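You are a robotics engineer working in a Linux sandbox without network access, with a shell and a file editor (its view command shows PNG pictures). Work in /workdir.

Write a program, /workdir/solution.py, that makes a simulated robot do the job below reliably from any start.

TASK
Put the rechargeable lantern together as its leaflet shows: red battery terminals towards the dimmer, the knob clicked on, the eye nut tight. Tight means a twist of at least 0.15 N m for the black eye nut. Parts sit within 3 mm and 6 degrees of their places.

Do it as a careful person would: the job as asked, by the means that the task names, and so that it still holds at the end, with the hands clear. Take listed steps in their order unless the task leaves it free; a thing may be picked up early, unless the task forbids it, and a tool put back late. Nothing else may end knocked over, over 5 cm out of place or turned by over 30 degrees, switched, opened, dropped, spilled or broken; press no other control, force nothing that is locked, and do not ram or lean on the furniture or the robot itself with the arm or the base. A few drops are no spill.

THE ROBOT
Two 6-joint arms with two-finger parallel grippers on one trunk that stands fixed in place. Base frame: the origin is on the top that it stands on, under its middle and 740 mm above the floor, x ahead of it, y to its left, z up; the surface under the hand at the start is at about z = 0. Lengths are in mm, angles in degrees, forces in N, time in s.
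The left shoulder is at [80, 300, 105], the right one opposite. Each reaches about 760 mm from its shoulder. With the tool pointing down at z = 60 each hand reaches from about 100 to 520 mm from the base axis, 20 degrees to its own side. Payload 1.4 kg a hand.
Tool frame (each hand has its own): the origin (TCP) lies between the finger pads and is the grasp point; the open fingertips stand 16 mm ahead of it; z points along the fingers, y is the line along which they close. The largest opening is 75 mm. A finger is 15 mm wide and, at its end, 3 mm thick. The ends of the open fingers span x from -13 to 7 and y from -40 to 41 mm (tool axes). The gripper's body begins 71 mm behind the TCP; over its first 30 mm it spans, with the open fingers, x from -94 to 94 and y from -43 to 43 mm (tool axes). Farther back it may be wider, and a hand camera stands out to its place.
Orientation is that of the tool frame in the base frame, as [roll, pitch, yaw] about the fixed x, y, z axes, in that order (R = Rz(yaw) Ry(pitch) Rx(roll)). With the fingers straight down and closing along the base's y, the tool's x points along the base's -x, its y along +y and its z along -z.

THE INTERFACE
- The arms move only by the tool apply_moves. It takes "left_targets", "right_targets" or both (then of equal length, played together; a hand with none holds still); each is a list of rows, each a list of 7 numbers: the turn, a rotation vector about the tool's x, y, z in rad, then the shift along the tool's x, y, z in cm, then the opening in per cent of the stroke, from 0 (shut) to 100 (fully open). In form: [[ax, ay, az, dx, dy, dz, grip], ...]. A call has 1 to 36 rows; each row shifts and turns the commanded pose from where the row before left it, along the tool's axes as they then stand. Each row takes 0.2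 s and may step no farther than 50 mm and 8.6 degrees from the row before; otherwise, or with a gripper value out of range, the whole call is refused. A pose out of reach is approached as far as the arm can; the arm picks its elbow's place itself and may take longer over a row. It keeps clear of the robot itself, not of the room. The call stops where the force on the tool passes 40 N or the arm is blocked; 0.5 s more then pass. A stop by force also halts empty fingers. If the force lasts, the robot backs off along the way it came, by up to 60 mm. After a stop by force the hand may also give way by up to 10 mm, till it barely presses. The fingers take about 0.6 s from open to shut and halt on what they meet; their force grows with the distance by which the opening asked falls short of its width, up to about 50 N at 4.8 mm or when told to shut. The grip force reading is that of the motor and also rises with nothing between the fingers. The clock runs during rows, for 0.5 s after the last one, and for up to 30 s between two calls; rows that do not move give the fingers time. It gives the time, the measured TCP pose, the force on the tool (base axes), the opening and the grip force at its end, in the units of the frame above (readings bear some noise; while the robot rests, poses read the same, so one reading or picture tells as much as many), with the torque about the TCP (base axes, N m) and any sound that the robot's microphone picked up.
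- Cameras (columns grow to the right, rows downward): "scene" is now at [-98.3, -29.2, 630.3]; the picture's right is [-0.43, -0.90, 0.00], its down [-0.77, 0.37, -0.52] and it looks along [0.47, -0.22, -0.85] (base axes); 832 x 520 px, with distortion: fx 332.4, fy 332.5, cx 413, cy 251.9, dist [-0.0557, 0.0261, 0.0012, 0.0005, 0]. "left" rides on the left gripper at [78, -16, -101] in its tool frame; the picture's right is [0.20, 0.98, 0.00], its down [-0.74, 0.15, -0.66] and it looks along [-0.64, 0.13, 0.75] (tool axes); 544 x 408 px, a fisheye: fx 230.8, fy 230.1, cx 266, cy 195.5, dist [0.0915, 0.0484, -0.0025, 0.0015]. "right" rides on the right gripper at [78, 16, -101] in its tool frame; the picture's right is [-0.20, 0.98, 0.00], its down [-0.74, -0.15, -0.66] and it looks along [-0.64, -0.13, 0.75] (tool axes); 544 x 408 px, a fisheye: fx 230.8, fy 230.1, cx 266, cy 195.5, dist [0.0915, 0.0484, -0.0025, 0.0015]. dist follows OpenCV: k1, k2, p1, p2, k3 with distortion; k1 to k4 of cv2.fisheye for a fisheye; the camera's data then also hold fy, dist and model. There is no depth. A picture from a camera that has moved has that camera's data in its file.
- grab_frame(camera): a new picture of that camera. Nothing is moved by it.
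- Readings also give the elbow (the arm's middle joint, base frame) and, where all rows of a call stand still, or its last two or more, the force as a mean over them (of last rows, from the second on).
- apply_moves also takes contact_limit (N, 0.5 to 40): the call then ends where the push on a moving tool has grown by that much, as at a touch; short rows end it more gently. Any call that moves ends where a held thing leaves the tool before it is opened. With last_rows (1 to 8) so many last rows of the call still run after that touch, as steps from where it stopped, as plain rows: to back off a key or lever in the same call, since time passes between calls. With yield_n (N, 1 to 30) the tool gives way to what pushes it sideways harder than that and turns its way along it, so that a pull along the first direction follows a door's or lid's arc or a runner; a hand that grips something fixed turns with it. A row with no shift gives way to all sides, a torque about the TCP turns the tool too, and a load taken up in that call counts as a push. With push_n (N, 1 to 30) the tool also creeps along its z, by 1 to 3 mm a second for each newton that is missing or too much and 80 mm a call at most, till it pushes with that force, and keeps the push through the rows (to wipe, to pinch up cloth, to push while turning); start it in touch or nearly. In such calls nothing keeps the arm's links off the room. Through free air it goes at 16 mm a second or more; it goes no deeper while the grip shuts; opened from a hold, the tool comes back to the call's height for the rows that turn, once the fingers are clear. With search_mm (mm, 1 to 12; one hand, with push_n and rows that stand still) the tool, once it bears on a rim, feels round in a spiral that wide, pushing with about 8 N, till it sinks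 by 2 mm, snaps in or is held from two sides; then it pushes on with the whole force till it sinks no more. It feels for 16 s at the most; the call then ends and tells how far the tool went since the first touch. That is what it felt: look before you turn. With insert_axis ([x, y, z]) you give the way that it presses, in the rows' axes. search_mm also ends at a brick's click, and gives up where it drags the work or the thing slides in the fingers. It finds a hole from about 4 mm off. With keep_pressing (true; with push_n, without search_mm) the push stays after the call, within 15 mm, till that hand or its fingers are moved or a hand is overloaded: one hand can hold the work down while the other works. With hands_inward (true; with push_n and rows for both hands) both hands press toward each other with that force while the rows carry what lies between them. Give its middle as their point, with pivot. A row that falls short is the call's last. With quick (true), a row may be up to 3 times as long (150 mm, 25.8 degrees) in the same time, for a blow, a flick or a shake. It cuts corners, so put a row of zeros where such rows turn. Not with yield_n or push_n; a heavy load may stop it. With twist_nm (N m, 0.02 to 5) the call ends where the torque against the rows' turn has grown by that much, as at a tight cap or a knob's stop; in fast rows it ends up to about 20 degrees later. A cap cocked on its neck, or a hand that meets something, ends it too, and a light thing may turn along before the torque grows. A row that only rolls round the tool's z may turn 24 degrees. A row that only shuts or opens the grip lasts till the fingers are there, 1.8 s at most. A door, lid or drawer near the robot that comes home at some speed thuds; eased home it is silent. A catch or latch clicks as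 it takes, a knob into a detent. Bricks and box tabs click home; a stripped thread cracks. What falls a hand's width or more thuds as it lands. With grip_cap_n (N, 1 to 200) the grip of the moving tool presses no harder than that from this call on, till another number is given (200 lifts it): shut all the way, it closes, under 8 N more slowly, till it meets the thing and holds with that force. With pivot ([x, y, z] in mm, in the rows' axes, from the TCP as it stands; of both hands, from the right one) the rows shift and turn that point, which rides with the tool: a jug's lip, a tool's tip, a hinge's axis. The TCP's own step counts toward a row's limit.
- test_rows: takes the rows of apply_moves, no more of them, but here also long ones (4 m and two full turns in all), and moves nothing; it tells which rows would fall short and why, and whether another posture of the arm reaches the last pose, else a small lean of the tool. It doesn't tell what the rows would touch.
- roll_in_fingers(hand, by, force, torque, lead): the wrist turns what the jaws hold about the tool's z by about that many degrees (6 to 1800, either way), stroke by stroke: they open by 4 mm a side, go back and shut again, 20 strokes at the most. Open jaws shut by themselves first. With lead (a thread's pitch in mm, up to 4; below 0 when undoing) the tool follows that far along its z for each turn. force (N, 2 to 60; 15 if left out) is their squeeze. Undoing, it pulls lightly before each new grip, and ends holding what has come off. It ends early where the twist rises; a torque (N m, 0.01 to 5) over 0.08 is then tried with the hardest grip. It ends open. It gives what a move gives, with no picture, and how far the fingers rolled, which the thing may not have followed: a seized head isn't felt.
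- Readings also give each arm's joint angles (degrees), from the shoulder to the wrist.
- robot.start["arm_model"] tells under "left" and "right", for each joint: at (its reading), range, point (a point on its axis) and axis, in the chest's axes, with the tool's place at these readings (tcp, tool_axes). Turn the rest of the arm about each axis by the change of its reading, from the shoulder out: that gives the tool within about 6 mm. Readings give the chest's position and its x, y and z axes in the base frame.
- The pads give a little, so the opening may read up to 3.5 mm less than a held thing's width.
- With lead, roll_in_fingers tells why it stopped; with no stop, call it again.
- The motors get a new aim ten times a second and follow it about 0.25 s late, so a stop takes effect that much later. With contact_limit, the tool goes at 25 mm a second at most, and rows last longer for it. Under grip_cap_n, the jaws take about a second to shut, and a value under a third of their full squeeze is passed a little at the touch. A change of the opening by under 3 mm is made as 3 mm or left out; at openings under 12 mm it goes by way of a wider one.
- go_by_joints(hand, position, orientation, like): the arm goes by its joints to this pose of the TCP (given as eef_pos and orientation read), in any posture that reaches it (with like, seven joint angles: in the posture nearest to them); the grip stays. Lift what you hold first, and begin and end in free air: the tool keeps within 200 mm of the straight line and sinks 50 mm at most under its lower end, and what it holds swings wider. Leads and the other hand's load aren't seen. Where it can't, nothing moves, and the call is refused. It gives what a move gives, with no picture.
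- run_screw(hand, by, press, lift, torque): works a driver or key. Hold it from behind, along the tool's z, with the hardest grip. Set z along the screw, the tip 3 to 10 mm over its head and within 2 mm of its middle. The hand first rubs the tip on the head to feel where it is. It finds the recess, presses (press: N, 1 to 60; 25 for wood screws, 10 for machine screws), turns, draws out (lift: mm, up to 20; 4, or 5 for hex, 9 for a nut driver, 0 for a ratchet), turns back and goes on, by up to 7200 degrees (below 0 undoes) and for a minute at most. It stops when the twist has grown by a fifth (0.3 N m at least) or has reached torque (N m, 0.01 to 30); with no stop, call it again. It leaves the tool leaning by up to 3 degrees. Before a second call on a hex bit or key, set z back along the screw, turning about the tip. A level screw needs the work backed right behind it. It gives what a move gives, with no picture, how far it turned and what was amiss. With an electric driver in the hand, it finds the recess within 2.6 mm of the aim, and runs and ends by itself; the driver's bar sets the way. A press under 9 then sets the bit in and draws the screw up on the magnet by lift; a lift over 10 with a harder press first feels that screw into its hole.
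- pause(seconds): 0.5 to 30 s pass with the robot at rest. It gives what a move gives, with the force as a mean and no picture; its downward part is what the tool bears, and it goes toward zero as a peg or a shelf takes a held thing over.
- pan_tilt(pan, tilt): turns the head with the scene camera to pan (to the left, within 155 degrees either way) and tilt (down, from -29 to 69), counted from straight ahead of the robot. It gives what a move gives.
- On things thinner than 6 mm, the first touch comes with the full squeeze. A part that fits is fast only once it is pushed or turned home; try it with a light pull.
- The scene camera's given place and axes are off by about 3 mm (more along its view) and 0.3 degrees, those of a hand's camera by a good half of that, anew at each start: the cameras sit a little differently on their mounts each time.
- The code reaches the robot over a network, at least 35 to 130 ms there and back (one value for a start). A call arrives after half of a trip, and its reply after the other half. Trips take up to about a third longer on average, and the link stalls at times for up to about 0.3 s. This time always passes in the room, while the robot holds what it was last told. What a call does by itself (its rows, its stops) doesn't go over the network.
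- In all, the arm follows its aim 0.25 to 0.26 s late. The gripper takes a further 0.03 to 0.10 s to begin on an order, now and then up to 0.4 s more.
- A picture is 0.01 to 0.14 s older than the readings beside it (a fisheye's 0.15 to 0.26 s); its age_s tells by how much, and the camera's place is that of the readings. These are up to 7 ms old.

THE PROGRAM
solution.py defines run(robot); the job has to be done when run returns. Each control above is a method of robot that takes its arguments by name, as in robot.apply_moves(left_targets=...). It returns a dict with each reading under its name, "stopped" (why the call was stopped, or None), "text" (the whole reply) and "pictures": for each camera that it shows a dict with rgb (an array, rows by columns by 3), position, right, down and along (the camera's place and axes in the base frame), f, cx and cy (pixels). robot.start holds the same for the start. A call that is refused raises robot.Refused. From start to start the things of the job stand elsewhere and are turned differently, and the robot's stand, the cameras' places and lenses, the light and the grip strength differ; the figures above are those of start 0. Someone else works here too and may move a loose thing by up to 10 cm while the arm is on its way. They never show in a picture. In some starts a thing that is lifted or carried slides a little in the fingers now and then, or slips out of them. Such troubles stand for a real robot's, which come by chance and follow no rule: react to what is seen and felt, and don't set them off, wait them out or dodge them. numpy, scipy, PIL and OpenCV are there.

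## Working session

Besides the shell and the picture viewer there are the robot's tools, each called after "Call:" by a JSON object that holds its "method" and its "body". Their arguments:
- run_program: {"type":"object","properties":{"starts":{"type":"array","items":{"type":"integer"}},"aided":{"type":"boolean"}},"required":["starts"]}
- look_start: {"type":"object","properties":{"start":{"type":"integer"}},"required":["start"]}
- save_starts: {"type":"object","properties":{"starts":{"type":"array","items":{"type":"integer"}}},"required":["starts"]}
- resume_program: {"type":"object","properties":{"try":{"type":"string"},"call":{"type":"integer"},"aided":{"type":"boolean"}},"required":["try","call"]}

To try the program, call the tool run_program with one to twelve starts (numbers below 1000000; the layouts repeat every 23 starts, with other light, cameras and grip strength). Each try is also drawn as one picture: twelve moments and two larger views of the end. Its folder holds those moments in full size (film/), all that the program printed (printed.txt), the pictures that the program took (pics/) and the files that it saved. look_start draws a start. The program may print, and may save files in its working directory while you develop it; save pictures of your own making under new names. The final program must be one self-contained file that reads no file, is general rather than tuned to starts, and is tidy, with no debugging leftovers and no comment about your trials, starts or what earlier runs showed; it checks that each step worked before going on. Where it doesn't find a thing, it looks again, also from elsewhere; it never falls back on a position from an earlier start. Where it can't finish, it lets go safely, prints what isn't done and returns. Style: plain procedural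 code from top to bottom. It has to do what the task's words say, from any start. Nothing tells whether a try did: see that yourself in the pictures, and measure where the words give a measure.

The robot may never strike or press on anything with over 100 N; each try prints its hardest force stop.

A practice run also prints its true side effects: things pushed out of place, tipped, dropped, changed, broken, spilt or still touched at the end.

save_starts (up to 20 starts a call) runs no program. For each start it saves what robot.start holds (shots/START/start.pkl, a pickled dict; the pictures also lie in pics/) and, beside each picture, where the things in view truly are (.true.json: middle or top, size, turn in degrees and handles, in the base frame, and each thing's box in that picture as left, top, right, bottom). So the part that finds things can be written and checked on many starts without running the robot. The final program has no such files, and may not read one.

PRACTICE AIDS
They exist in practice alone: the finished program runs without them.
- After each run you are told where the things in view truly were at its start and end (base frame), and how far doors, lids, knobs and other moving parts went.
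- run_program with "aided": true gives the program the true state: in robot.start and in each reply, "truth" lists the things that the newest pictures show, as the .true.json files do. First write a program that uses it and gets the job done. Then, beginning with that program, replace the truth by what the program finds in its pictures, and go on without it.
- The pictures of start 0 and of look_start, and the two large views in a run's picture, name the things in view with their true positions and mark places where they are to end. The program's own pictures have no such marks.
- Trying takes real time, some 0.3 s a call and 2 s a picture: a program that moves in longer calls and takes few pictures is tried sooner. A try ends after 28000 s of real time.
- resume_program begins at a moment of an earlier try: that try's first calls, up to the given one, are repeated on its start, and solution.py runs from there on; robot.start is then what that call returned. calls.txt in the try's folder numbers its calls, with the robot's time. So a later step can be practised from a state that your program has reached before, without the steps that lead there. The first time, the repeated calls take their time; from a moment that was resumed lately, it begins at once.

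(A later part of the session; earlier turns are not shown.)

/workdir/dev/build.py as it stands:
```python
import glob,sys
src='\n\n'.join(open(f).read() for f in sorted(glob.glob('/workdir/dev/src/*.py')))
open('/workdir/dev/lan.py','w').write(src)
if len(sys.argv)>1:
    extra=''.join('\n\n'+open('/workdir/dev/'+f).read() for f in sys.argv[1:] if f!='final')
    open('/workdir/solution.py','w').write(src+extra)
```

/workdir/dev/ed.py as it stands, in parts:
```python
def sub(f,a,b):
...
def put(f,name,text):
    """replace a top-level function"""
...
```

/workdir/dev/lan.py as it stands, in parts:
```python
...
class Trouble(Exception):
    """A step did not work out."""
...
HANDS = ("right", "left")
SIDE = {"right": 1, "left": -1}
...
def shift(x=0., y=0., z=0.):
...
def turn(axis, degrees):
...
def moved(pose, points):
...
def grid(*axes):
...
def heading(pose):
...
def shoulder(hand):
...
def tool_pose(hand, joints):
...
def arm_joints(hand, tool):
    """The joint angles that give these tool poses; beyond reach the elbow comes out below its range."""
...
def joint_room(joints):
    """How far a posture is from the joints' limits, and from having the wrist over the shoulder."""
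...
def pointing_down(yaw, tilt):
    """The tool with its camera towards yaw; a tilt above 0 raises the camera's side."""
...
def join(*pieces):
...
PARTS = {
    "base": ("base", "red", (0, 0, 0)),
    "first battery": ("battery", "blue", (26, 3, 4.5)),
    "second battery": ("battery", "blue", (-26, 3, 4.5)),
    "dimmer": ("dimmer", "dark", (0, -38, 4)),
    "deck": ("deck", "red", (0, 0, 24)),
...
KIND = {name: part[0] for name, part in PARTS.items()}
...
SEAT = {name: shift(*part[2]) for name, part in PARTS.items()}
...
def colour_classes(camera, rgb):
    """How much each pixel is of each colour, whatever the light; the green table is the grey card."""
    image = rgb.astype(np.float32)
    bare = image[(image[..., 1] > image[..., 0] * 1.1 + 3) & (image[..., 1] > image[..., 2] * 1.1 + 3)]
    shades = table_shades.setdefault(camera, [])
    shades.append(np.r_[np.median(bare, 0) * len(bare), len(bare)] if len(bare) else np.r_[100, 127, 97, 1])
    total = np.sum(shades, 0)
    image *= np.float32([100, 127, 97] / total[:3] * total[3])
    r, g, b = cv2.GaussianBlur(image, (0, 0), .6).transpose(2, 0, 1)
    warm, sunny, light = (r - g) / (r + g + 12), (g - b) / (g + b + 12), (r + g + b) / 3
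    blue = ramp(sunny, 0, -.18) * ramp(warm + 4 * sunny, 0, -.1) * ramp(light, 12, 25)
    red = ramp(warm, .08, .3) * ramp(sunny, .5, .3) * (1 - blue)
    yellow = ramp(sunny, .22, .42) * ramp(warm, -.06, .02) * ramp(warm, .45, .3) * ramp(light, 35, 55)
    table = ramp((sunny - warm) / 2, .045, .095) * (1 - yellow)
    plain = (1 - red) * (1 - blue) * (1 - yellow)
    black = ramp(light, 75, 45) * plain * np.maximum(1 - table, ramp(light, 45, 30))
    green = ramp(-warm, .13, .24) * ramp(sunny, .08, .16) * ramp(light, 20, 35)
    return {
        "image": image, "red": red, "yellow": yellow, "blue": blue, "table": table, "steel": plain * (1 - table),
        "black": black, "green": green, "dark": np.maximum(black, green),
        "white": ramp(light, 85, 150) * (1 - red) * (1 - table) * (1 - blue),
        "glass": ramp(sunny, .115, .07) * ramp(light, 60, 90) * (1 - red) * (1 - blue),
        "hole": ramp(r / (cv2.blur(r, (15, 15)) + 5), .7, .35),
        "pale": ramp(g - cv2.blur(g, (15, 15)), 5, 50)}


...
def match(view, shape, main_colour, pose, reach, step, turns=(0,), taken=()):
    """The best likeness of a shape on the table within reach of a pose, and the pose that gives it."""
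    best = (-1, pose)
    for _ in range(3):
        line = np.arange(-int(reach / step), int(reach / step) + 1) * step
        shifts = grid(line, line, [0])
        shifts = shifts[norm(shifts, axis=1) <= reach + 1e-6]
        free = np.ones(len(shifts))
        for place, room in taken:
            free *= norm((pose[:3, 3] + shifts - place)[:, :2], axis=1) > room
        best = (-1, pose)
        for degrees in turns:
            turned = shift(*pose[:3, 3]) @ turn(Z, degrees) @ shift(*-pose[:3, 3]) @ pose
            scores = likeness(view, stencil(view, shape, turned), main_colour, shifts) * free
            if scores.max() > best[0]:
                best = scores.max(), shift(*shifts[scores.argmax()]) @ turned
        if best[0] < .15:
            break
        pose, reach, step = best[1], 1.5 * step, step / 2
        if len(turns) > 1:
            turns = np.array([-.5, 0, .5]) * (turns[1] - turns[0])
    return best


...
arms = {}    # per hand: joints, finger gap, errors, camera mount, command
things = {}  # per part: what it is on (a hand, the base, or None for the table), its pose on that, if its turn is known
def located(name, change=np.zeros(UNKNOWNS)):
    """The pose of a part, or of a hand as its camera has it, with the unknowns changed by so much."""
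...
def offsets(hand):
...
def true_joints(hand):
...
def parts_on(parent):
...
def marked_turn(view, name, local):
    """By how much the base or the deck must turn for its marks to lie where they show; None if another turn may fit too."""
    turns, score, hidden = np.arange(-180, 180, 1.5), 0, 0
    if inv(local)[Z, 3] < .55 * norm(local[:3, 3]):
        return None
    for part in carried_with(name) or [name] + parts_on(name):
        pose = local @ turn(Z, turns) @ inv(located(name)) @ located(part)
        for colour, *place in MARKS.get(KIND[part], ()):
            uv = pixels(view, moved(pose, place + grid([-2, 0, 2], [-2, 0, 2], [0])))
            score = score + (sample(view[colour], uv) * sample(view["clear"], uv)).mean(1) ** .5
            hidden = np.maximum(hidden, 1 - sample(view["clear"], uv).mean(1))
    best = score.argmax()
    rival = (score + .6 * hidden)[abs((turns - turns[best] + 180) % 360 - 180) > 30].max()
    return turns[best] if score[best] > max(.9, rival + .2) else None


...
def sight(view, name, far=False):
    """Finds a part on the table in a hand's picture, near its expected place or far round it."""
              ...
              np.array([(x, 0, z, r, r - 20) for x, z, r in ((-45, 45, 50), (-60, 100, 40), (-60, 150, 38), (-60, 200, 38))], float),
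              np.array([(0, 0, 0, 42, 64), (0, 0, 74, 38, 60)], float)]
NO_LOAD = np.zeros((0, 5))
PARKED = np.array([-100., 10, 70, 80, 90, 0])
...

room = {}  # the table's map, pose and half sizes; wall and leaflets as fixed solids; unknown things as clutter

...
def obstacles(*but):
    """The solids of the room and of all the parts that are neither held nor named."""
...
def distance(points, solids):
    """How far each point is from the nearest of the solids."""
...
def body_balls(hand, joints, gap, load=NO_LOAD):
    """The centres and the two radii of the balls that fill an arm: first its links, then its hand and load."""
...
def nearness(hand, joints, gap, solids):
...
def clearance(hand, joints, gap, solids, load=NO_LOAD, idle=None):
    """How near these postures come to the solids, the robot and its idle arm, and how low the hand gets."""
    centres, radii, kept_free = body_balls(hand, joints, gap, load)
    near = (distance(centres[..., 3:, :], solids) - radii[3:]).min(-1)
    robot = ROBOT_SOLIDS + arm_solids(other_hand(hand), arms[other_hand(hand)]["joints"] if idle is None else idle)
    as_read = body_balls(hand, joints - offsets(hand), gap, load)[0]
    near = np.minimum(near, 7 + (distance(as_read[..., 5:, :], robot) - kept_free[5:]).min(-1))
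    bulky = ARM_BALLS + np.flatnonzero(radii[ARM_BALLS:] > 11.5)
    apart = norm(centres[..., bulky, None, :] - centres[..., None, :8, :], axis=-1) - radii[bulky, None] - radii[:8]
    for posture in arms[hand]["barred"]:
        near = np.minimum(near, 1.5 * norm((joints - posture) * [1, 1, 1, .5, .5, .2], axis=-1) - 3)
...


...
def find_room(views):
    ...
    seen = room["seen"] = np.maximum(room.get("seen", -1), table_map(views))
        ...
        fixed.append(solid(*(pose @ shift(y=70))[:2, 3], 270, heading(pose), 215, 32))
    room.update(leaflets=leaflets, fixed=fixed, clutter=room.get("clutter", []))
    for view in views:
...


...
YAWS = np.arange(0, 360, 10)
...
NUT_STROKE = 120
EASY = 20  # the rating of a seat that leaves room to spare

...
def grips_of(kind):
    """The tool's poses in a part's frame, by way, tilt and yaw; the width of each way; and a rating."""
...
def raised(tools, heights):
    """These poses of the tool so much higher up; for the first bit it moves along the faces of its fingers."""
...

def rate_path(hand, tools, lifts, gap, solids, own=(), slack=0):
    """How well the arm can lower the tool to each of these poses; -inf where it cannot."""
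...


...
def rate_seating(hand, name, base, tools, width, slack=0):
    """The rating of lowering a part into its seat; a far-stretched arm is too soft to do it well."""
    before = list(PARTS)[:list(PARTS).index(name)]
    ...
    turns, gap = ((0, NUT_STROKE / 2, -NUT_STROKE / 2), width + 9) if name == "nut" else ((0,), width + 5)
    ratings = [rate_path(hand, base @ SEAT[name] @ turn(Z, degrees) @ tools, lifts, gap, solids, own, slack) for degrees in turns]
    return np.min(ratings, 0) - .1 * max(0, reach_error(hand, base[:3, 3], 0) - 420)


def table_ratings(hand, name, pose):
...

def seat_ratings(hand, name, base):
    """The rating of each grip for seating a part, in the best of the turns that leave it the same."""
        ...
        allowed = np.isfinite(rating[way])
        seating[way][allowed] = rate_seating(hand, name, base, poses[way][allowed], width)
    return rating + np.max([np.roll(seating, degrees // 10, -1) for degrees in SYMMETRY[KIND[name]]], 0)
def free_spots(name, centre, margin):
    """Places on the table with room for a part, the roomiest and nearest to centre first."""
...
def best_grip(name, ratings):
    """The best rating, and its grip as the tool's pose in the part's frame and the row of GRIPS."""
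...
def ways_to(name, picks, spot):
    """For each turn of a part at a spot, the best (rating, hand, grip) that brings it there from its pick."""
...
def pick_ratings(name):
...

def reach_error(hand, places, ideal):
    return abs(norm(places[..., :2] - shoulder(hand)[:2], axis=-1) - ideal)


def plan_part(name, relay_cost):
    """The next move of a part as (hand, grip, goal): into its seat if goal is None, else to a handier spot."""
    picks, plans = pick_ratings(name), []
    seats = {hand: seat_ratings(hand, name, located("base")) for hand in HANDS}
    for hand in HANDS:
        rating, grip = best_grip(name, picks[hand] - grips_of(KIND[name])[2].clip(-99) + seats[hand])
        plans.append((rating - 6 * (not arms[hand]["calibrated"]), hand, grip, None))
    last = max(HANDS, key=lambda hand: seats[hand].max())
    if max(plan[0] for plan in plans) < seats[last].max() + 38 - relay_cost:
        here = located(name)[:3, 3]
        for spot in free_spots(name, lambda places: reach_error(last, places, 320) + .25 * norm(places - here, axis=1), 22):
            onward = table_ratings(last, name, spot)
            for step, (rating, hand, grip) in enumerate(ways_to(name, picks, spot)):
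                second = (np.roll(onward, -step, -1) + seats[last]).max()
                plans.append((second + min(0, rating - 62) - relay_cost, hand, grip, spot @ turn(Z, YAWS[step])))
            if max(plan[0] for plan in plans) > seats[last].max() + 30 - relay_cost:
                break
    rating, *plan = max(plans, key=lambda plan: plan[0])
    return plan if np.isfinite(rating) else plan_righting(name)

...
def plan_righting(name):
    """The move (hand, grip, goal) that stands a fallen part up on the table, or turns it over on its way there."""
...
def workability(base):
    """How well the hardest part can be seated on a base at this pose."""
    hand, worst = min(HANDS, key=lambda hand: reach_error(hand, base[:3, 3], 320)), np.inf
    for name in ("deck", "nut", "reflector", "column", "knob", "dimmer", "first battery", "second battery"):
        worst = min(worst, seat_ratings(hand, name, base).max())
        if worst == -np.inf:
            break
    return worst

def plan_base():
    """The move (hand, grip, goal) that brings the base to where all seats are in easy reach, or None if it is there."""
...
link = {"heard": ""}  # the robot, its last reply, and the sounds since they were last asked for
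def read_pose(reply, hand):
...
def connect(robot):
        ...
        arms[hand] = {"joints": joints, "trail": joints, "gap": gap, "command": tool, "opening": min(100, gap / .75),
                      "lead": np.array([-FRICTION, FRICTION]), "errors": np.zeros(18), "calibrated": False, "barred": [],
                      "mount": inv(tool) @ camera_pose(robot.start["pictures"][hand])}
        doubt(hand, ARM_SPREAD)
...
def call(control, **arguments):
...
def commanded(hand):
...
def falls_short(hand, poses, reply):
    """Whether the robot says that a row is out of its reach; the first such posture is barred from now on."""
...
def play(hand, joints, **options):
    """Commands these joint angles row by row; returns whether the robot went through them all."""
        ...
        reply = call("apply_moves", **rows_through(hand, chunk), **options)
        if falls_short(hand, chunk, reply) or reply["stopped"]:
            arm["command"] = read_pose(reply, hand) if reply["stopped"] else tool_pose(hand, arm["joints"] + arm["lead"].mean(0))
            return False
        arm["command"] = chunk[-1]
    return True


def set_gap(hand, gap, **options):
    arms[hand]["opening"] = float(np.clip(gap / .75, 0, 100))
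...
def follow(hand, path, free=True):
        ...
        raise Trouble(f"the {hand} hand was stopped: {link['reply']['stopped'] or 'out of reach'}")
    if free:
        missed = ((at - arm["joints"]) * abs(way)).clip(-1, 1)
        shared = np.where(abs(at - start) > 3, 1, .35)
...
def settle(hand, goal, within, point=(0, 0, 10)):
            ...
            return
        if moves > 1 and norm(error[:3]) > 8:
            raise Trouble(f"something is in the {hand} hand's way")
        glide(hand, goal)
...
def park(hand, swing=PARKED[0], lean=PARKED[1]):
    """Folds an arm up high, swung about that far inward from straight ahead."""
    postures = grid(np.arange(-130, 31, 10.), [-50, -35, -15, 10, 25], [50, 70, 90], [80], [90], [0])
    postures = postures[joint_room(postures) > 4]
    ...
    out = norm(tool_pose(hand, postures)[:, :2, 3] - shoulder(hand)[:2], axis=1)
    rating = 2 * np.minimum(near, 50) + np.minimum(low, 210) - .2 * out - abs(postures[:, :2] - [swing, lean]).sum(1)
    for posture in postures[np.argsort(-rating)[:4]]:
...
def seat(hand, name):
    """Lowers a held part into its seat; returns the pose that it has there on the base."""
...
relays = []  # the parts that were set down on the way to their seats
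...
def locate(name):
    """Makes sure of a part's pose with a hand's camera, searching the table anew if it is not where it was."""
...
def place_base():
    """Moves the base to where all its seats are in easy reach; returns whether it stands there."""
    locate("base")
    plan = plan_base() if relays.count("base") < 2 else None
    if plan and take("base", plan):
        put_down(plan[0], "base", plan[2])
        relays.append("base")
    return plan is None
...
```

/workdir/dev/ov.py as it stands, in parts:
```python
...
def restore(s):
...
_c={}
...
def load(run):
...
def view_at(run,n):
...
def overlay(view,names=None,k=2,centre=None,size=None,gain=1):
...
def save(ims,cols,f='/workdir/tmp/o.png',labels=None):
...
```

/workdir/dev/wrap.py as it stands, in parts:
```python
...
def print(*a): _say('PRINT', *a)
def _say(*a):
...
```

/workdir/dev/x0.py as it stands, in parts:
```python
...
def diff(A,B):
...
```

```bash
cd /workdir/dev && cat > exp.py <<'E'
def _main(robot):
    connect(robot); h = 'right'
    room.update(fixed=[], clutter=[])
    A, B = np.array([-40., 0, 80, 80, 90, 0]), np.array([10., 15, 65, 70, 60, 80])
    def show(t): _say(t, 'cmd-q', commanded(h) - arms[h]['joints'], 'gap', arms[h]['gap'])
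    def tour():
        for q in (B, A):
            play(h, np.linspace(commanded(h), q, 14)[1:]); play(h, [q]); show('tour')
    play(h, np.linspace(commanded(h), A, 14)[1:]); set_gap(h, 30); tour()
    for k in range(2):
        pose = tool_pose(h, arms[h]['joints'] + [0, 0, 0, 0, 0, 0] if k else A + 2)
        q = arms[h]['joints']
        r = call('go_by_joints', hand=h, position=pose[:3, 3].tolist(), orientation=Rotation.from_matrix(pose[:3, :3]).as_euler('xyz', degrees=True).tolist(), like=link['reply'][h + '_joint angles'])
        _say(r['text']); arms[h]['command'] = pose; show('after go')
        play(h, [commanded(h)] * 2); show('still')
        tour()
    # low over the table
    low = arm_joints(h, shift(*tool_pose(h, A)[:2, 3], 40) @ pointing_down(-40, 0))
    play(h, np.linspace(commanded(h), low, 14)[1:]); show('low')
    pose = tool_pose(h, arms[h]['joints'])
    r = call('go_by_joints', hand=h, position=pose[:3, 3].tolist(), orientation=Rotation.from_matrix(pose[:3, :3]).as_euler('xyz', degrees=True).tolist())
    _say(r['text']); arms[h]['command'] = pose; show('after go')
    play(h, np.linspace(commanded(h), A, 14)[1:]); tour()
E
python3 build.py wrap.py exp.py
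```

```text
(no output)
```

Call:
{"method": "run_program", "body": {"starts": [23]}}

```text
start 23: the program ran to its end; ended at 51 s after 25 calls; force stops 0; side effects: none; picture: runs/026_start23/film.png
truly, at the start (base frame, mm): lantern base middle [373.0, -157.0, 79.0], turned -28.0 degrees; blue battery middle [239.0, -416.0, 17.0], turned 130.0 degrees; blue battery middle [242.0, -190.0, 17.0], turned 73.0 degrees; dimmer switch middle [138.0, -110.0, 27.0], turned -20.0 degrees; lantern deck middle [219.0, 10.0, 18.0], turned -71.0 degrees; reflector ring middle [162.0, -208.0, 7.0], turned 53.0 degrees; lamp column middle [266.0, -491.0, 32.0], turned -122.0 degrees; clear globe middle [618.0, -413.0, 42.0], turned 112.0 degrees; lantern hood middle [370.0, -398.0, 14.0], turned -164.0 degrees; yellow dimmer knob middle [383.0, 6.0, 8.0], turned 29.0 degrees; black eye nut middle [472.0, -308.0, 15.0], turned -68.0 degrees; lantern leaflet middle [571.0, -26.0, 133.0], turned -59.0 degrees
truly, at the end (base frame, mm): lantern base middle [373.0, -157.0, 79.0], turned -28.0 degrees; blue battery middle [239.0, -416.0, 17.0], turned 130.0 degrees; blue battery middle [242.0, -190.0, 17.0], turned 73.0 degrees; dimmer switch middle [138.0, -110.0, 27.0], turned -20.0 degrees; lantern deck middle [219.0, 10.0, 18.0], turned -71.0 degrees; reflector ring middle [162.0, -208.0, 7.0], turned 53.0 degrees; lamp column middle [266.0, -491.0, 32.0], turned -122.0 degrees; clear globe middle [618.0, -413.0, 42.0], turned 112.0 degrees; lantern hood middle [370.0, -398.0, 14.0], turned -164.0 degrees; yellow dimmer knob middle [383.0, 6.0, 8.0], turned 29.0 degrees; black eye nut middle [472.0, -308.0, 15.0], turned -68.0 degrees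; lantern leaflet middle [571.0, -26.0, 133.0], turned -59.0 degrees
placed 0 cpu 1 real 48
```

```bash
cd /workdir && grep -v -E '^(left_|chest|head|right_(ft|torque|elbow|grasp))' runs/026_start23/log.txt | cut -c1-250
```

```text
[   2] set_gap(right,30) -> None gap 30.4 force 0.1
[   4] tour cmd-q [ 0.38  0.82 -0.88 -0.11 -0.42  0.37] gap 30.4
[   6] tour cmd-q [-0.45 -0.8   0.84  0.23  0.37 -0.42] gap 30.4
[   7] time: 13.1
right_eef_pos: [281.3, -479.2, 215.8]
right_orientation: [-179.0, 15.5, 139.9]
right_finger_gap: 30.4
right_joint angles: [-38.4, 1.7, 0.0, 81.1, 81.8, 91.5, 1.7]
[   7] after go cmd-q [0.55 0.41 0.84 0.31 0.57 0.4 ] gap 30.4
[   8] still cmd-q [0.47 0.41 0.7  0.26 0.55 0.32] gap 30.4
[  10] tour cmd-q [ 0.26  0.47  0.17 -1.34 -0.71  0.36] gap 30.4
[  12] tour cmd-q [-0.44 -0.83  0.93  0.28  0.61 -0.31] gap 30.4
[  13] time: 22.5
right_eef_pos: [290.3, -487.5, 230.6]
right_orientation: [179.3, 20.4, 140.1]
right_finger_gap: 30.4
right_joint angles: [-39.5, 0.8, 0.0, 79.0, 79.7, 89.4, 0.4]
[  13] after go cmd-q [ 0.   -0.    0.02  0.   -0.02 -0.01] gap 30.4
[  14] still cmd-q [ 0.   -0.    0.02  0.   -0.02 -0.01] gap 30.4
[  16] tour cmd-q [ 0.3   0.49 -0.59 -0.26 -0.56  0.35] gap 30.4
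[  18] tour cmd-q [-0.11 -0.84  0.79  0.32  0.43 -0.28] gap 30.4
[  19] low cmd-q [-0.04  0.28  1.09  0.99 -0.16 -0.2 ] gap 30.4
[  20] time: 36.9
right_eef_pos: [246.8, -508.4, 45.4]
right_orientation: [-178.5, -1.0, -102.4]
right_finger_gap: 30.4
right_joint angles: [-40.1, -1.9, 0.0, 125.1, 55.0, 90.2, -117.6]
[  20] after go cmd-q [-0.   -0.2  -0.02 -0.25 -0.01 -0.  ] gap 30.4
[  23] tour cmd-q [ 0.38  1.01 -1.41  0.03 -0.46  0.48] gap 30.4
[  25] tour cmd-q [-0.8  -0.32  0.3  -0.06 -0.01 -0.87] gap 30.4
```

```bash
cd /workdir/dev && SKIP='glide|sink|-> True $|look\(|sight\(.*-> True|set_gap.*force 0|locate\(|examine\(|refine|TROUBLE in p|park|back_off|recover|place_part|-100, ' W=200 ./lg 25_109 0 110 | head -50; python3 - <<'E'
from ov import *
D=load('25_109')
print([(s[0],s[1]) for s in D['snaps']])
restore(D['snaps'][1][2])
for n in things: print(n,located(n)[:2,3].round(),round(heading(located(n))))
print(np.array(room['fixed']).round()); print(np.array(room['clutter']).round())
b=located('base')
for n in list(PARTS)[1:]: print(n,[seat_ratings(h,n,b).max().round() for h in HANDS])
p=pick_ratings('base'); print({h:(p[h].max(),np.isfinite(p[h]).sum()) for h in p})
E
```

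```text
[ 6] survey((base,first battery,second battery,dimmer,deck,knob),((0.4,base,<284.1,-34.7,0.0,0>),(0.8,base,<421.9,-148.1,0.0,0>),(0.4,base,<580.2,-228.2,0.0,0>),(0.6,battery,<294.3,-318.3,0.0,-45>),(0
[ 8] travel(right,[-120, 10, 70, 80, 90, 0]) miss [ 0.05 0.39 -0.23 0.18 -0.31 -0.13]
[ 10] travel(left,[-120, 10, 70, 80, 90, 0]) miss [ 0.01 0.04 0.6 -0.35 0.33 -0.17]
[ 16] -> () 
[ 16] place_base()
[ 21] travel(right,[0, 21, 94, 66, 65, 89]) miss [-0.03 -0.51 0.4 -0.29 0.18 0.17]
[ 25] travel(right,[18, 6, 94, 57, 79, -25]) miss [ 0.32 -0.07 0.04 0.26 0.35 0.18]
[ 28] travel(right,[45, 11, 106, 55, 114, -107]) miss [-0.21 0.65 -0.68 0.35 -0.41 0.22]
[ 31] travel(right,[6, 31, 74, 83, 51, -102]) miss [-0.24 -0.73 0.48 -0.37 0.49 -0.09]
[ 34] travel(right,[50, -8, 126, 31, 138, 51]) miss [ 0.31 0.75 -0.32 -0.08 -0.57 0.08]
[ 35] -> True errors [ 0.47 0.43 -0.71 -0.71 -0.63 -1.43] [ 2.62 -2.08 -4.39 -0.08 -0.15 0.04]
[ 35] plan_base()
[ 35] TRUTH [('tern base', [422.0, -151.0, 79.0], -51.0, 0, [0.0, 159.0])]
[ 37] travel(right,[-3, 5, 105, 69, 90, -3]) miss [-0.02 -0.61 0.72 0.32 0.41 0.07]
[ 38] -> True errors [ 0.47 0.41 -0.77 -0.74 -0.66 -1.49] [ 2.71 -2.13 -4.36 -0.08 -0.18 0.04]
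[ 38] plan_part(first battery,10)
[ 38] -> (right,(<0.0,1.1,33.6,-90>,(17,0,22,(90,270),0)),<300.0,-500.0,0.0,-160>) tilt -5/0
[ 38] pick(right,first battery,(<0.0,1.1,33.6,-90>,(17,0,22,(90,270),0)))
[ 41] travel(right,[0, -2, 114, 64, 88, -30],55) miss [-0.13 -0.31 0.4 -0.73 0.02 0.01]
[ 42] sight(right,nut) -> False m0.22 <484.2,-414.7,0.0,0>
[ 43] settle(right,<300.1,-316.7,58.6,-150>,2) err [ 1.16 -0.23 0.58] [-0.22 0.18 -0.1 ]
[ 44] sight(right,nut) -> False m0.28 <484.4,-414.8,0.0,0>
[ 45] settle(right,<300.1,-316.8,33.6,-150>,1.1) err [-0.08 0.01 -0.26] [-0.15 0.29 -0.24]
[ 47] set_gap(right,0){'grip_cap_n': 200} gap 21.4 force 56.7
[ 49] check_hold(right,first battery) -> right q0.86 s1 d[ 0.07 0.01 0.03 0.46 -0.18 -0.17] held [ 3.27 -0.07 32.76] mid [ 297.63 -317.01 70.72] yaw -60 tilt 0.3 TRUE [291.0, -319.0, 70.0] -61.0 1
[ 49] put_down(right,first battery,<300.0,-500.0,0.0,-160>)
[ 51] travel(right,[-43, 14, 96, 66, 92, 27],55) miss [-0.32 -0.36 -0.06 0.07 -0.11 -0.35]
[ 52] check_hold(right,first battery) -> right q0.84 s0 d[ 0.07 0.04 -0.02 0.09 -0.04 -0.2 ] held [ 3.24 -0.14 32.79] mid [ 298.52 -501.29 74.76] yaw -160 tilt 0.4 TRUE [291.0, -502.0, 75.0] -161.0 1
[ 56] settle(right,<300.3,-500.9,38.9,110>,1.5) err [-1.58 0.62 -1.5 ] [ 0.16 0.32 -0.13]
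[ 57] let_go(right)
[ 60] -> False 
[ 62] travel(right,[-45, 19, 88, 73, 90, 30]) miss [ 0.14 -0.44 -0. -0.12 0.08 -0.08]
[ 63] -> True errors [ 0.49 0.41 -0.82 -0.63 -0.65 -1.39] [ 2.74 -2.06 -4.44 -0.08 -0.15 0.04]
[ 63] plan_part(first battery,24)
[ 63] -> (right,(<4.5,-0.0,37.2,180>,(21,0,50,(0,180),-2)),None) tilt 15/0
[ 63] pick(right,first battery,(<4.5,-0.0,37.2,180>,(21,0,50,(0,180),-2)))
[ 66] travel(right,[-56, 2, 114, 60, 75, 105],55) miss [ 0.22 0.3 -0.2 -0.04 0.2 -0.16]
[ 69] settle(right,<297.2,-502.9,62.2,20>,2) err [0.2 0.07 0.01] [-0.1 -0. 0.15]
[ 71] settle(right,<297.4,-502.9,37.2,20>,1.1) err [ 0.1 -0.66 0.09] [ 0.07 0.04 -0.01]
[ 73] set_gap(right,0){'grip_cap_n': 200} gap 49.2 force 56.4
[ 75] check_hold(right,first battery) -> right q0.78 s2 d[-0.88 0.26 0.19 0.29 0.14 0.03] held [-4.67 0.26 36.3 ] mid [ 300.24 -497.37 65.53] yaw -160 tilt 1.0 TRUE [292.0, -498.0, 65.0] -160.0 1
[ 75] mount(right,first battery)
[ 75] seat(right,first battery)
[ 75] approach_seat(right,first battery)
[ 77] travel(right,[7, 18, 96, 68, 75, 84]) miss [ 0.3 -0.22 -0.47 0.26 0.69 0.47]
[ 78] check_hold(right,first battery) -> right q0.94 s1 d[-0.08 0.13 0.24 0.24 0.01 0.03] held [-4.52 0.38 36.08] mid [ 387.22 -170.74 68.88] yaw -78 tilt 0.8 TRUE [382.0, -175.0, 69.0] -78.0 1
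[ 79] TROUBLE in approach_seat the first battery cannot be seated as it is held
[ 79] TROUBLE in seat the first battery cannot be seated as it is held
[ 79] TROUBLE in mount the first battery cannot be seated as it is held
[ 79] PRINT Trying again: the first battery cannot be seated as it is held.
[(16, 'base'), (35, 'first battery')]
first battery [ 299. -317.] -60
second battery [ 417. -316.] 111
column [ 587. -323.] 0
knob [ 297. -266.] 0
deck [290. -35.] 8
reflector [ 196. -194.] 0
nut [ 477. -414.] 0
globe [ 396. -418.] 0
hood [ 567. -240.] 0
base [ 427. -147.] -78
dimmer [ 300. -209.] 169
[[  906.   710.  2000.   -58.  3000.   500.     0. 10000.     0.     0.]
 [  616.   -54.   142.   -58.   218.    70.     0. 10000.     2.     0.]
 [  701.    -0.   270.   -58.   215.    32.     0. 10000.     0.     0.]
 [   -8.   881.   142.   -57.   218.    70.     0. 10000.     2.     0.]
 [   76.   936.   270.   -57.   215.    32.     0. 10000.     0.     0.]]
[[ -312.   901.   280.    23.   117.   172.     4. 10000.     0.     0.]
 [ -225.   652.    80.    90.    38.    40.     4. 10000.     0.     0.]
 [ -129.   515.   171.    32.    71.    85.     4. 10000.     0.     0.]
 [ -115.   730.    88.    21.    28.    44.     4. 10000.     0.     0.]
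 [  -48.   632.    35.    90.    18.    18.     4. 10000.     0.     0.]
 [   -1.   574.    30.    45.     9.     7.     4. 10000.     0.     0.]
 [  599.   184.    40.     7.    20.     6.     4. 10000.     0.     0.]]
first battery [np.float64(23.0), np.float64(-inf)]
second battery [np.float64(17.0), np.float64(9.0)]
dimmer [np.float64(28.0), np.float64(-11.0)]
deck [np.float64(32.0), np.float64(7.0)]
knob [np.float64(31.0), np.float64(15.0)]
reflector [np.float64(34.0), np.float64(10.0)]
column [np.float64(31.0), np.float64(7.0)]
globe [np.float64(35.0), np.float64(10.0)]
hood [np.float64(35.0), np.float64(12.0)]
nut [np.float64(31.0), np.float64(-inf)]
{'right': (np.float64(36.2), np.int64(140)), 'left': (np.float64(29.2), np.int64(30))}
```

View /workdir/runs/025_start109/film/00_0s.png

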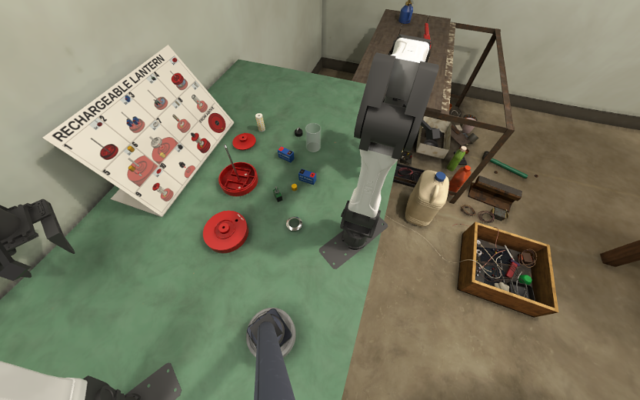

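```bash
cd /workdir/dev && SKIP='zzz' W=200 ./lg 25_109 16 100 | grep -E "sight\(right,base|refine\(right,base"; python3 - <<'E'
from ov import *
ims=[];lab=[]
for n in (22,26,29,32,35,79):
    v=view_at('25_109',n); before=heading(located('base')),things['base']['turn known']
    r=sight(v,'base'); print(n,before,r,heading(located('base')),things['base']['turn known'], marked_turn(v,'base',inv(v['pose'])@located('base')))
    ims.append(overlay(v,['base'],3,'base',150,1.5)); lab.append(n)
save(ims,3,labels=lab)
E
```

```text
[ 22] sight(right,base) -> True m0.86 q0.95 s1 q0.94 s1 <423.5,-147.6,0.0,-50>
[ 26] sight(right,base) -> True m0.79 q0.92 s6 <423.0,-146.2,0.0,-51>
[ 29] sight(right,base) -> True m0.92 q0.91 s3 <426.0,-147.7,0.0,-51>
[ 32] sight(right,base) -> True m0.80 q0.93 s7 q0.93 s8 <426.1,-147.0,0.0,-78>
[ 35] sight(right,base) -> True m0.72 q0.88 s3 <427.0,-147.0,-0.0,-78>
[ 38] sight(right,base) -> True m0.67 q0.87 s5 <427.6,-146.3,-0.0,-78>
[ 79] sight(right,base) -> True m0.82 q0.76 s2 q0.85 s2 <427.5,-146.1,0.0,-50>
22 (np.float64(0.0), False) True -50.48447296780747 True 3.0
26 (np.float64(-50.64825898891522), True) True -51.425703695554205 True 1.5
29 (np.float64(-51.13757571498317), True) True -50.774456245721886 True 1.5
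32 (np.float64(-50.69584853163553), True) True -77.84819022391184 True -3.0
35 (np.float64(-77.72888609521137), True) True -77.66053537952476 True None
79 (np.float64(-77.46233044230576), True) True -50.46165936005581 True 3.0
```

View /workdir/tmp/o.png

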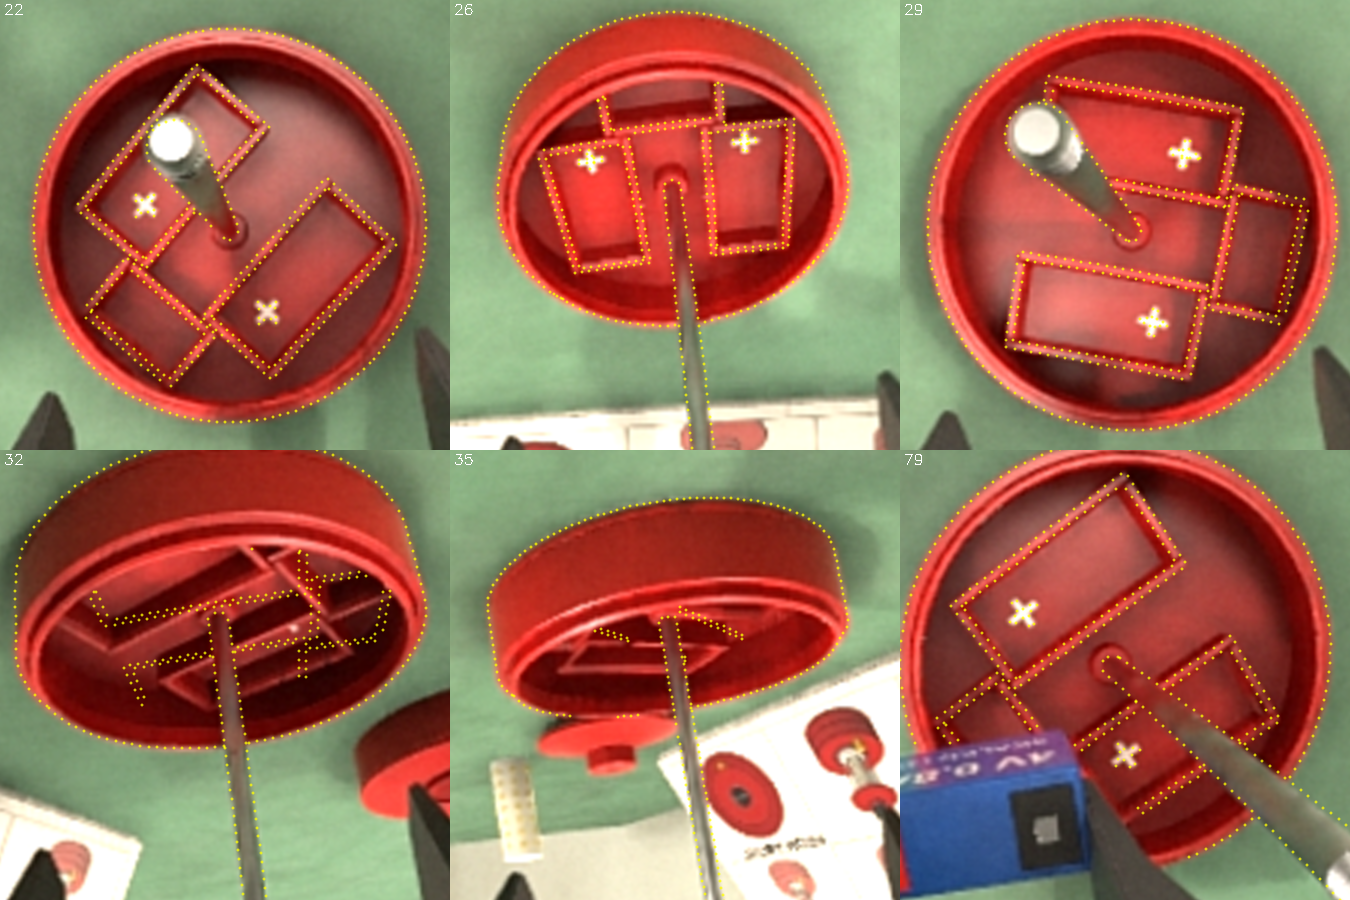

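```bash
cd /workdir/dev && cp -r src src_025 && python3 - <<'E'
from ed import *
sub('30','''    bare = image[(image[..., 1] > image[..., 0] * 1.1 + 3) & (image[..., 1] > image[..., 2] * 1.1 + 3)]
''','''    r, g, b = image.transpose(2, 0, 1)
    bare = image[g > np.maximum(1.15 * np.sqrt(r * b) + 3, .9 * np.maximum(r, b))]
''')
sub('40','''    if inv(local)[Z, 3] < .55 * norm(local[:3, 3]):''','''    if inv(local)[Z, 3] < (.55 if name == "deck" or parts_on(name) else .76) * norm(local[:3, 3]):''')
sub('50','''np.array([(0, 0, 0, 42, 64), (0, 0, 74, 38, 60)], float)]''','''np.array([(0, 0, 0, 42, 64), (0, 0, 74, 38, 60), (-68, 0, 74, 38, 30), (-45, 0, 35, 36, 30)], float)]
HEAD, HEAD_RADIUS = np.array([-160., 0, 620]), 140''')
sub('50','''room = {}  # the table's map, pose and half sizes; wall and leaflets as fixed solids; unknown things as clutter''',
'''# Wall and leaflets as fixed solids and unknown things as clutter; later also the table's map, pose and half sizes.
room = {"fixed": [], "clutter": []}''')
sub('55','''    room.update(leaflets=leaflets, fixed=fixed, clutter=room.get("clutter", []))''','''    room.update(leaflets=leaflets, fixed=fixed)''')
sub('50','''    near = (distance(centres[..., 3:, :], solids) - radii[3:]).min(-1)
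''','''    near = (np.minimum(distance(centres, solids), norm(centres - HEAD, axis=-1) - HEAD_RADIUS) - radii)[..., 3:].min(-1)
''')
E
python3 build.py; python3 - <<'E'
from ov import *
import re
for run in ('25_110','25_114','25_120'):
    D=load(run); st=D['snaps'][1][2]; k0=0
    for n,k,kw,c in D['calls']:
        if 'state' in c and n>40: st=c['state']
        t=[l for l in c.get('text','').split('\n') if 'leant' in l or 'stopped in' in l]
        if t and k=='apply_moves' and k0<7:
            k0+=1; restore(st); h='left' if 'left_targets' in kw else 'right'
            e=D['end']['arms'][h]['errors']; q=arm_joints(h,read_pose(c,h))+e[:6]
            cs,r,_=body_balls(h,q,40); d=distance(cs,obstacles())-r
            print(run,n,h,q.round(),'near %.0f ball %d'%(d[3:].min(),3+d[3:].argmin()),D['end']['arms'][h]['calibrated'],' | '.join(t)[:260])
E
```

```text
25_110 10 left [-15.  23.  76.  81.  90.   0.] near -3 ball 11 False the left forearm leant on something, up to 20 N | stopped in row 10 (left hand): the arm was blocked; the commanded pose is now the measured one
25_110 12 left [-120.  -15.   91.   79.   89.   -0.] near 55 ball 42 False the left forearm leant on something, up to 8 N
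25_110 78 right [-71.  10. 108.  71.  56.  77.] near 109 ball 39 True stopped in row 6 (right hand): the held thing left the tool; the commanded pose is now the measured one
25_114 45 right [ 32.   8. 119.  64.  89.   2.] near -7 ball 11 True the right forearm leant on something, up to 8 N
25_114 46 right [ 31.   8. 119.  64.  89.   2.] near -8 ball 11 True the right forearm leant on something, up to 12 N
25_114 47 right [ 31.   8. 119.  64.  89.   2.] near -7 ball 11 True the right forearm leant on something, up to 10 N
25_114 48 right [ 31.   7. 116.  71.  89.   2.] near 5 ball 11 True the right forearm leant on something, up to 6 N
25_114 62 right [ 31.   8. 119.  64.  89.   2.] near -7 ball 11 True the right forearm leant on something, up to 10 N
25_114 63 right [ 31.   8. 119.  64.  89.   2.] near -9 ball 11 True the right forearm leant on something, up to 12 N
25_114 64 right [ 31.   8. 119.  64.  89.   2.] near -8 ball 11 True the right forearm leant on something, up to 11 N
25_120 122 right [102.   3.  48.  31.  65. -44.] near 324 ball 3 True stopped in row 6 (right hand): the force on the tool passed its limit at 46 N (the readings are from after the stop) (hand on the robot's body); the commanded pose is now the measured one
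25_120 604 right [ 45.  10. 124.  42.  60.  96.] near -8 ball 11 True the right forearm leant on something, up to 7 N
25_120 605 right [ 45.  10. 124.  41.  60.  96.] near -8 ball 11 True the right forearm leant on something, up to 8 N
25_120 606 right [ 45.  10. 124.  41.  60.  96.] near -8 ball 11 True the right forearm leant on something, up to 9 N
25_120 608 right [ 45.  10. 124.  41.  60.  96.] near -8 ball 11 True the right forearm leant on something, up to 9 N
25_120 609 right [ 45.   5. 117.  57.  60.  97.] near 27 ball 11 True the right forearm leant on something, up to 6 N
```

```bash
cd /workdir/dev && cat > pk.py <<'E'
from ov import *
import ov
for d in sorted(glob.glob('/workdir/runs/02[345]_*')):
    if not os.path.exists(d+'/dev.pkl.gz'): continue
    D=load(d)
    if not D['snaps']: continue
    restore(D['snaps'][0][2]); o=f"{d[-3:]} L{int(d.split('start')[1])%23} head {heading(room['table']):.0f} wall {room['half'][1]-moved(inv(room['table']),shoulder('left')[None])[0,1]:.0f}"
    for hand in HANDS:
      for w in (1,3):
        postures = grid(np.arange(-140, 31, 10.), [-50, -35, -15, 0, 10, 25], [50, 70, 90], [80], [90], [0])
        postures = postures[joint_room(postures) > 4]
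        near, low = clearance(hand, postures, 75, obstacles())
        out = norm(tool_pose(hand, postures)[:, :2, 3] - shoulder(hand)[:2], axis=1)
        rating = 2 * np.minimum(near, 50) + np.minimum(low, 210) - .2 * out - abs(postures[:, :2] - PARKED[:2])@[1,w]
        i=rating.argmax(); o+=f" | {hand[0]} {postures[i,:3]} {near[i]:.0f}"
    print(o); ov._c.clear()
E
python3 pk.py
```

```text
104 L12 head -59 wall 410 | r [-100.   10.   70.] 59 | r [-100.   10.   70.] 59 | l [-100.   10.   70.] 59 | l [-100.   10.   70.] 59
108 L16 head -80 wall 662 | r [-100.   10.   70.] 59 | r [-100.   10.   70.] 59 | l [-100.   10.   70.] 53 | l [-100.   10.   70.] 53
112 L20 head -48 wall 350 | r [-100.   10.   70.] 59 | r [-100.   10.   70.] 59 | l [-100.   10.   70.] 54 | l [-100.   10.   70.] 54
t47 L1 head -53 wall 352 | r [-100.   10.   70.] 59 | r [-100.   10.   70.] 59 | l [-100.  -15.   90.] 59 | l [-100.   10.   50.] 59
103 L11 head -39 wall 253 | r [-100.   10.   70.] 59 | r [-100.   10.   70.] 59 | l [-100.  -15.   50.] 54 | l [-140.   10.   70.] 50
108 L16 head -80 wall 662 | r [-100.   10.   70.] 59 | r [-100.   10.   70.] 59 | l [-100.   10.   70.] 49 | l [-100.   10.   70.] 49
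111 L19 head -91 wall 718 | r [-100.   10.   70.] 59 | r [-100.   10.   70.] 59 | l [-100.   10.   70.] 59 | l [-100.   10.   70.] 59
t47 L1 head -53 wall 350 | r [-100.   10.   70.] 59 | r [-100.   10.   70.] 59 | l [-100.  -15.   90.] 59 | l [-100.   10.   50.] 59
109 L17 head -58 wall 434 | r [-100.   10.   70.] 59 | r [-100.   10.   70.] 59 | l [-100.   10.   70.] 59 | l [-100.   10.   70.] 59
110 L18 head -59 wall 461 | r [-100.   10.   70.] 59 | r [-100.   10.   70.] 59 | l [-100.  -15.   90.] 59 | l [-100.   10.   50.] 59
114 L22 head -58 wall 389 | r [-100.   10.   70.] 59 | r [-100.   10.   70.] 59 | l [-100.   10.   70.] 59 | l [-100.   10.   70.] 59
115 L0 head -59 wall 385 | r [-100.   10.   70.] 59 | r [-100.   10.   70.] 59 | l [-100.   10.   70.] 59 | l [-100.   10.   70.] 59
117 L2 head -49 wall 372 | r [-100.   10.   70.] 59 | r [-100.   10.   70.] 59 | l [-100.  -15.   90.] 59 | l [-110.   10.   70.] 53
118 L3 head -60 wall 402 | r [-100.   10.   70.] 59 | r [-100.   10.   70.] 59 | l [-100.   10.   70.] 59 | l [-100.   10.   70.] 59
119 L4 head -80 wall 668 | r [-100.   10.   70.] 59 | r [-100.   10.   70.] 59 | l [-100.   10.   70.] 59 | l [-100.   10.   70.] 59
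120 L5 head -34 wall 233 | r [-100.   10.   70.] 59 | r [-100.   10.   70.] 59 | l [-100.  -35.   90.] 59 | l [-130.   10.   70.] 59
121 L6 head -78 wall 477 | r [-100.   10.   70.] 59 | r [-100.   10.   70.] 59 | l [-100.   10.   70.] 59 | l [-100.   10.   70.] 59
122 L7 head -91 wall 670 | r [-100.   10.   70.] 59 | r [-100.   10.   70.] 59 | l [-100.   10.   70.] 59 | l [-100.   10.   70.] 59
130 L15 head -51 wall 320 | r [-100.   10.   70.] 59 | r [-100.   10.   70.] 59 | l [-100.   10.   70.] 59 | l [-100.   10.   70.] 59
```

```bash
cd /workdir/dev && python3 - <<'E'
from ed import *
sub('80','np.arange(-130, 31, 10.)','np.arange(-140, 31, 10.)')
sub('80','abs(postures[:, :2] - [swing, lean]).sum(1)','abs(postures[:, :2] - [swing, lean]) @ [1, 3]')
put('60','rate_path','''
def reach_error(hand, places, ideal):
    return abs(norm(places[..., :2] - shoulder(hand)[:2], axis=-1) - ideal)


def overreach(hand, places):
    """How far these places are beyond where an arm is stiff enough, and how far on the other arm's side."""
    return (reach_error(hand, places, 0) - 420).clip(0) + (SIDE[hand] * places[..., Y] - 30).clip(0)


def rate_path(hand, tools, lifts, gap, solids, own=(), slack=0):
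    """How well the arm can lower the tool to each of these poses; -inf where it cannot."""
    joints = arm_joints(hand, raised(tools[..., None, :, :], lifts))
    spare = joint_room(joints - offsets(hand)).min(-1)
    rating = np.full(spare.shape, -np.inf)
    able = (spare > 3 - slack) & (abs(np.diff(joints, axis=-2)).max((-1, -2)) < 50)
    if able.any():
        near, low = (value.min(-1) for value in clearance(hand, joints[able], gap, solids, idle=PARKED))
        inner = nearness(hand, joints[able], gap, own).min(-1) if own else 9
        value = 1.5 * np.minimum(near, 14) + np.minimum(spare[able], 9) + 2 * np.minimum(inner, 4)
        rating[able] = np.where((near > 3 - slack) & (low > -1.5 - slack) & (inner > -.8 - slack), value, -np.inf)
    return rating - .1 * overreach(hand, tools[..., :3, 3])
''')
sub('60','''def reach_error(hand, places, ideal):
    return abs(norm(places[..., :2] - shoulder(hand)[:2], axis=-1) - ideal)


def plan_part''','def plan_part')
sub('60','''    """The rating of lowering a part into its seat; a far-stretched arm is too soft to do it well."""''','''    """The rating of lowering a part into its seat."""''')
sub('60','''    ratings = [rate_path(hand, base @ SEAT[name] @ turn(Z, degrees) @ tools, lifts, gap, solids, own, slack) for degrees in turns]
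    return np.min(ratings, 0) - .1 * max(0, reach_error(hand, base[:3, 3], 0) - 420)''','''    seats = base @ SEAT[name] @ turn(Z, turns)
    return np.min([rate_path(hand, seat @ tools, lifts, gap, solids, own, slack) for seat in seats], 0)''')
sub('60','''def seat_ratings(hand, name, base):''','''def seat_ratings(hand, name, base, slack=0):''')
sub('60','''rate_seating(hand, name, base, poses[way][allowed], width)''','''rate_seating(hand, name, base, poses[way][allowed], width, slack)''')
put('60','plan_part','''
def within_reach(name, slack=0):
    return any(np.isfinite(seat_ratings(hand, name, located("base"), slack).max()) for hand in HANDS)


def plan_part(name, relay_cost):
    """The next move of a part as (hand, grip, goal): into its seat if goal is None, else to a handier spot."""
    picks, plans, slack = pick_ratings(name), [], 0 if within_reach(name) else 2
    seats = {hand: seat_ratings(hand, name, located("base"), slack) for hand in HANDS}
    first, last = (max(HANDS, key=lambda hand: ratings[hand].max()) for ratings in (picks, seats))
    if not np.isfinite(seats[last].max()):
        raise Trouble(f"no hand can reach the seat of the {name}")
    for hand in HANDS:
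        rating, grip = best_grip(name, picks[hand] - grips_of(KIND[name])[2].clip(-99) + seats[hand])
        plans.append((rating - 6 * (not arms[hand]["calibrated"]), hand, grip, None))
    here, best_pick = located(name)[:3, 3], picks[first].max()

    def remoteness(places):
        return reach_error(last, places, 320) + overreach(first, places) + .25 * norm(places - here, axis=1)

    for spot in free_spots(name, remoteness, 22):
        if max(plan[0] for plan in plans) > seats[last].max() + best_pick - relay_cost - 8 * (len(plans) > 2):
            break
        onward = table_ratings(last, name, spot)
        for step, (rating, hand, grip) in enumerate(ways_to(name, picks, spot)):
            rating += (np.roll(onward, -step, -1) + seats[last]).max() - 2 * BEST
            plans.append((rating - relay_cost, hand, grip, spot @ turn(Z, YAWS[step])))
    rating, *plan = max(plans, key=lambda plan: plan[0])
    return plan if np.isfinite(rating) else plan_righting(name)
''')
sub('60','''EASY = 20  # the rating of a seat that leaves room to spare''','''BEST, EASY = 34, 20  # the ratings of a move in the open, and of one that leaves some room to spare''')
sub('60','''    """How well the hardest part can be seated on a base at this pose."""''','''    """How well the hardest of the parts still to come can be seated on a base at this pose."""''')
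sub('60','''        worst = min(worst, seat_ratings(hand, name, base).max())
        if worst == -np.inf:
            break
    return worst''','''        if name not in parts_on("base") and np.isfinite(worst):
            worst = min(worst, seat_ratings(hand, name, base).max())
    return worst''')
# motion
sub('70','''"calibrated": False, "barred": [],
                      "mount"''','''"calibrated": False, "barred": [],
                      "in step": True, "mount"''')
sub('70','''        if falls_short(hand, chunk, reply) or reply["stopped"]:
            arm["command"] = read_pose(reply, hand) if reply["stopped"] else tool_pose(hand, arm["joints"] + arm["lead"].mean(0))
            return False
''','''        if falls_short(hand, chunk, reply) or reply["stopped"]:
            for side in HANDS:
                lead = 0 if reply["stopped"] else arms[side]["lead"].mean(0)
                arms[side].update({"command": tool_pose(side, arm_joints(side, read_pose(reply, side)) + lead), "in step": False})
            if reply["stopped"] and "left the tool" not in reply["stopped"]:
                arm["barred"].append(true_joints(hand))
            return False
''')
sub('70','''def set_gap(''','''def fall_in(hand):
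    """Tells the robot outright which pose an arm is to hold, since a call that ended early leaves that unsure."""
    pose = arms[hand]["command"]
    angles = Rotation.from_matrix(pose[:3, :3]).as_euler("xyz", degrees=True)
    try:
        reply = call("go_by_joints", hand=hand, position=pose[:3, 3].tolist(), orientation=angles.tolist(),
                     like=link["reply"][hand + "_joint angles"])
        arms[hand]["in step"] = not reply["stopped"]
    except Trouble:
        pass


def set_gap(''')
sub('70','''    if free:
        missed''','''    if free and abs(at - arm["joints"]).max() > 2.5:
        arm.update({"command": tool_pose(hand, arm["joints"] + arm["lead"].mean(0)), "in step": False})
        fall_in(hand)
    elif free:
        missed''')
sub('70','''    for _ in range(3):
        path = joint_path''','''    if not arms[hand]["in step"]:
        fall_in(hand)
    for _ in range(3):
        path = joint_path''')
sub('70','''        if moves > 1 and norm(error[:3]) > 8:
''','''        if moves > 1 and norm(error[:3]) > 8 or moves and "leant on" in link["reply"]["text"]:
            arms[hand]["barred"].append(true_joints(hand))
''')
sub('90','''    plan = plan_base() if relays.count("base") < 2 else None''','''    plan = plan_base() if relays.count("base") < 3 and "column" not in parts_on("base") else None''')
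sub('90','''        locate("base")
    if name not in parts_on("base"):
        locate(name)''','''        locate("base")
    if name not in parts_on("base"):
        if not within_reach(name) and not place_base():
            return False
        locate(name)''')
E
grep -n "def back_off" -A8 src/85*
```

```text
339:def back_off(hand):
340-    """Lifts the hand until it and its load are clear of all things, or as clear as they get."""
341-    load = [load_balls(name, held_pose(hand, name)) for name in parts_on(hand)]
342-    path = reachable(hand, arm_joints(hand, shift(z=np.arange(0, 165, 5.)) @ true_tool(hand)))
343-    if len(path):
344-        lift(hand, 5 * np.minimum(*clearance(hand, path, arms[hand]["gap"], obstacles(), *load)).clip(max=12).argmax())
```

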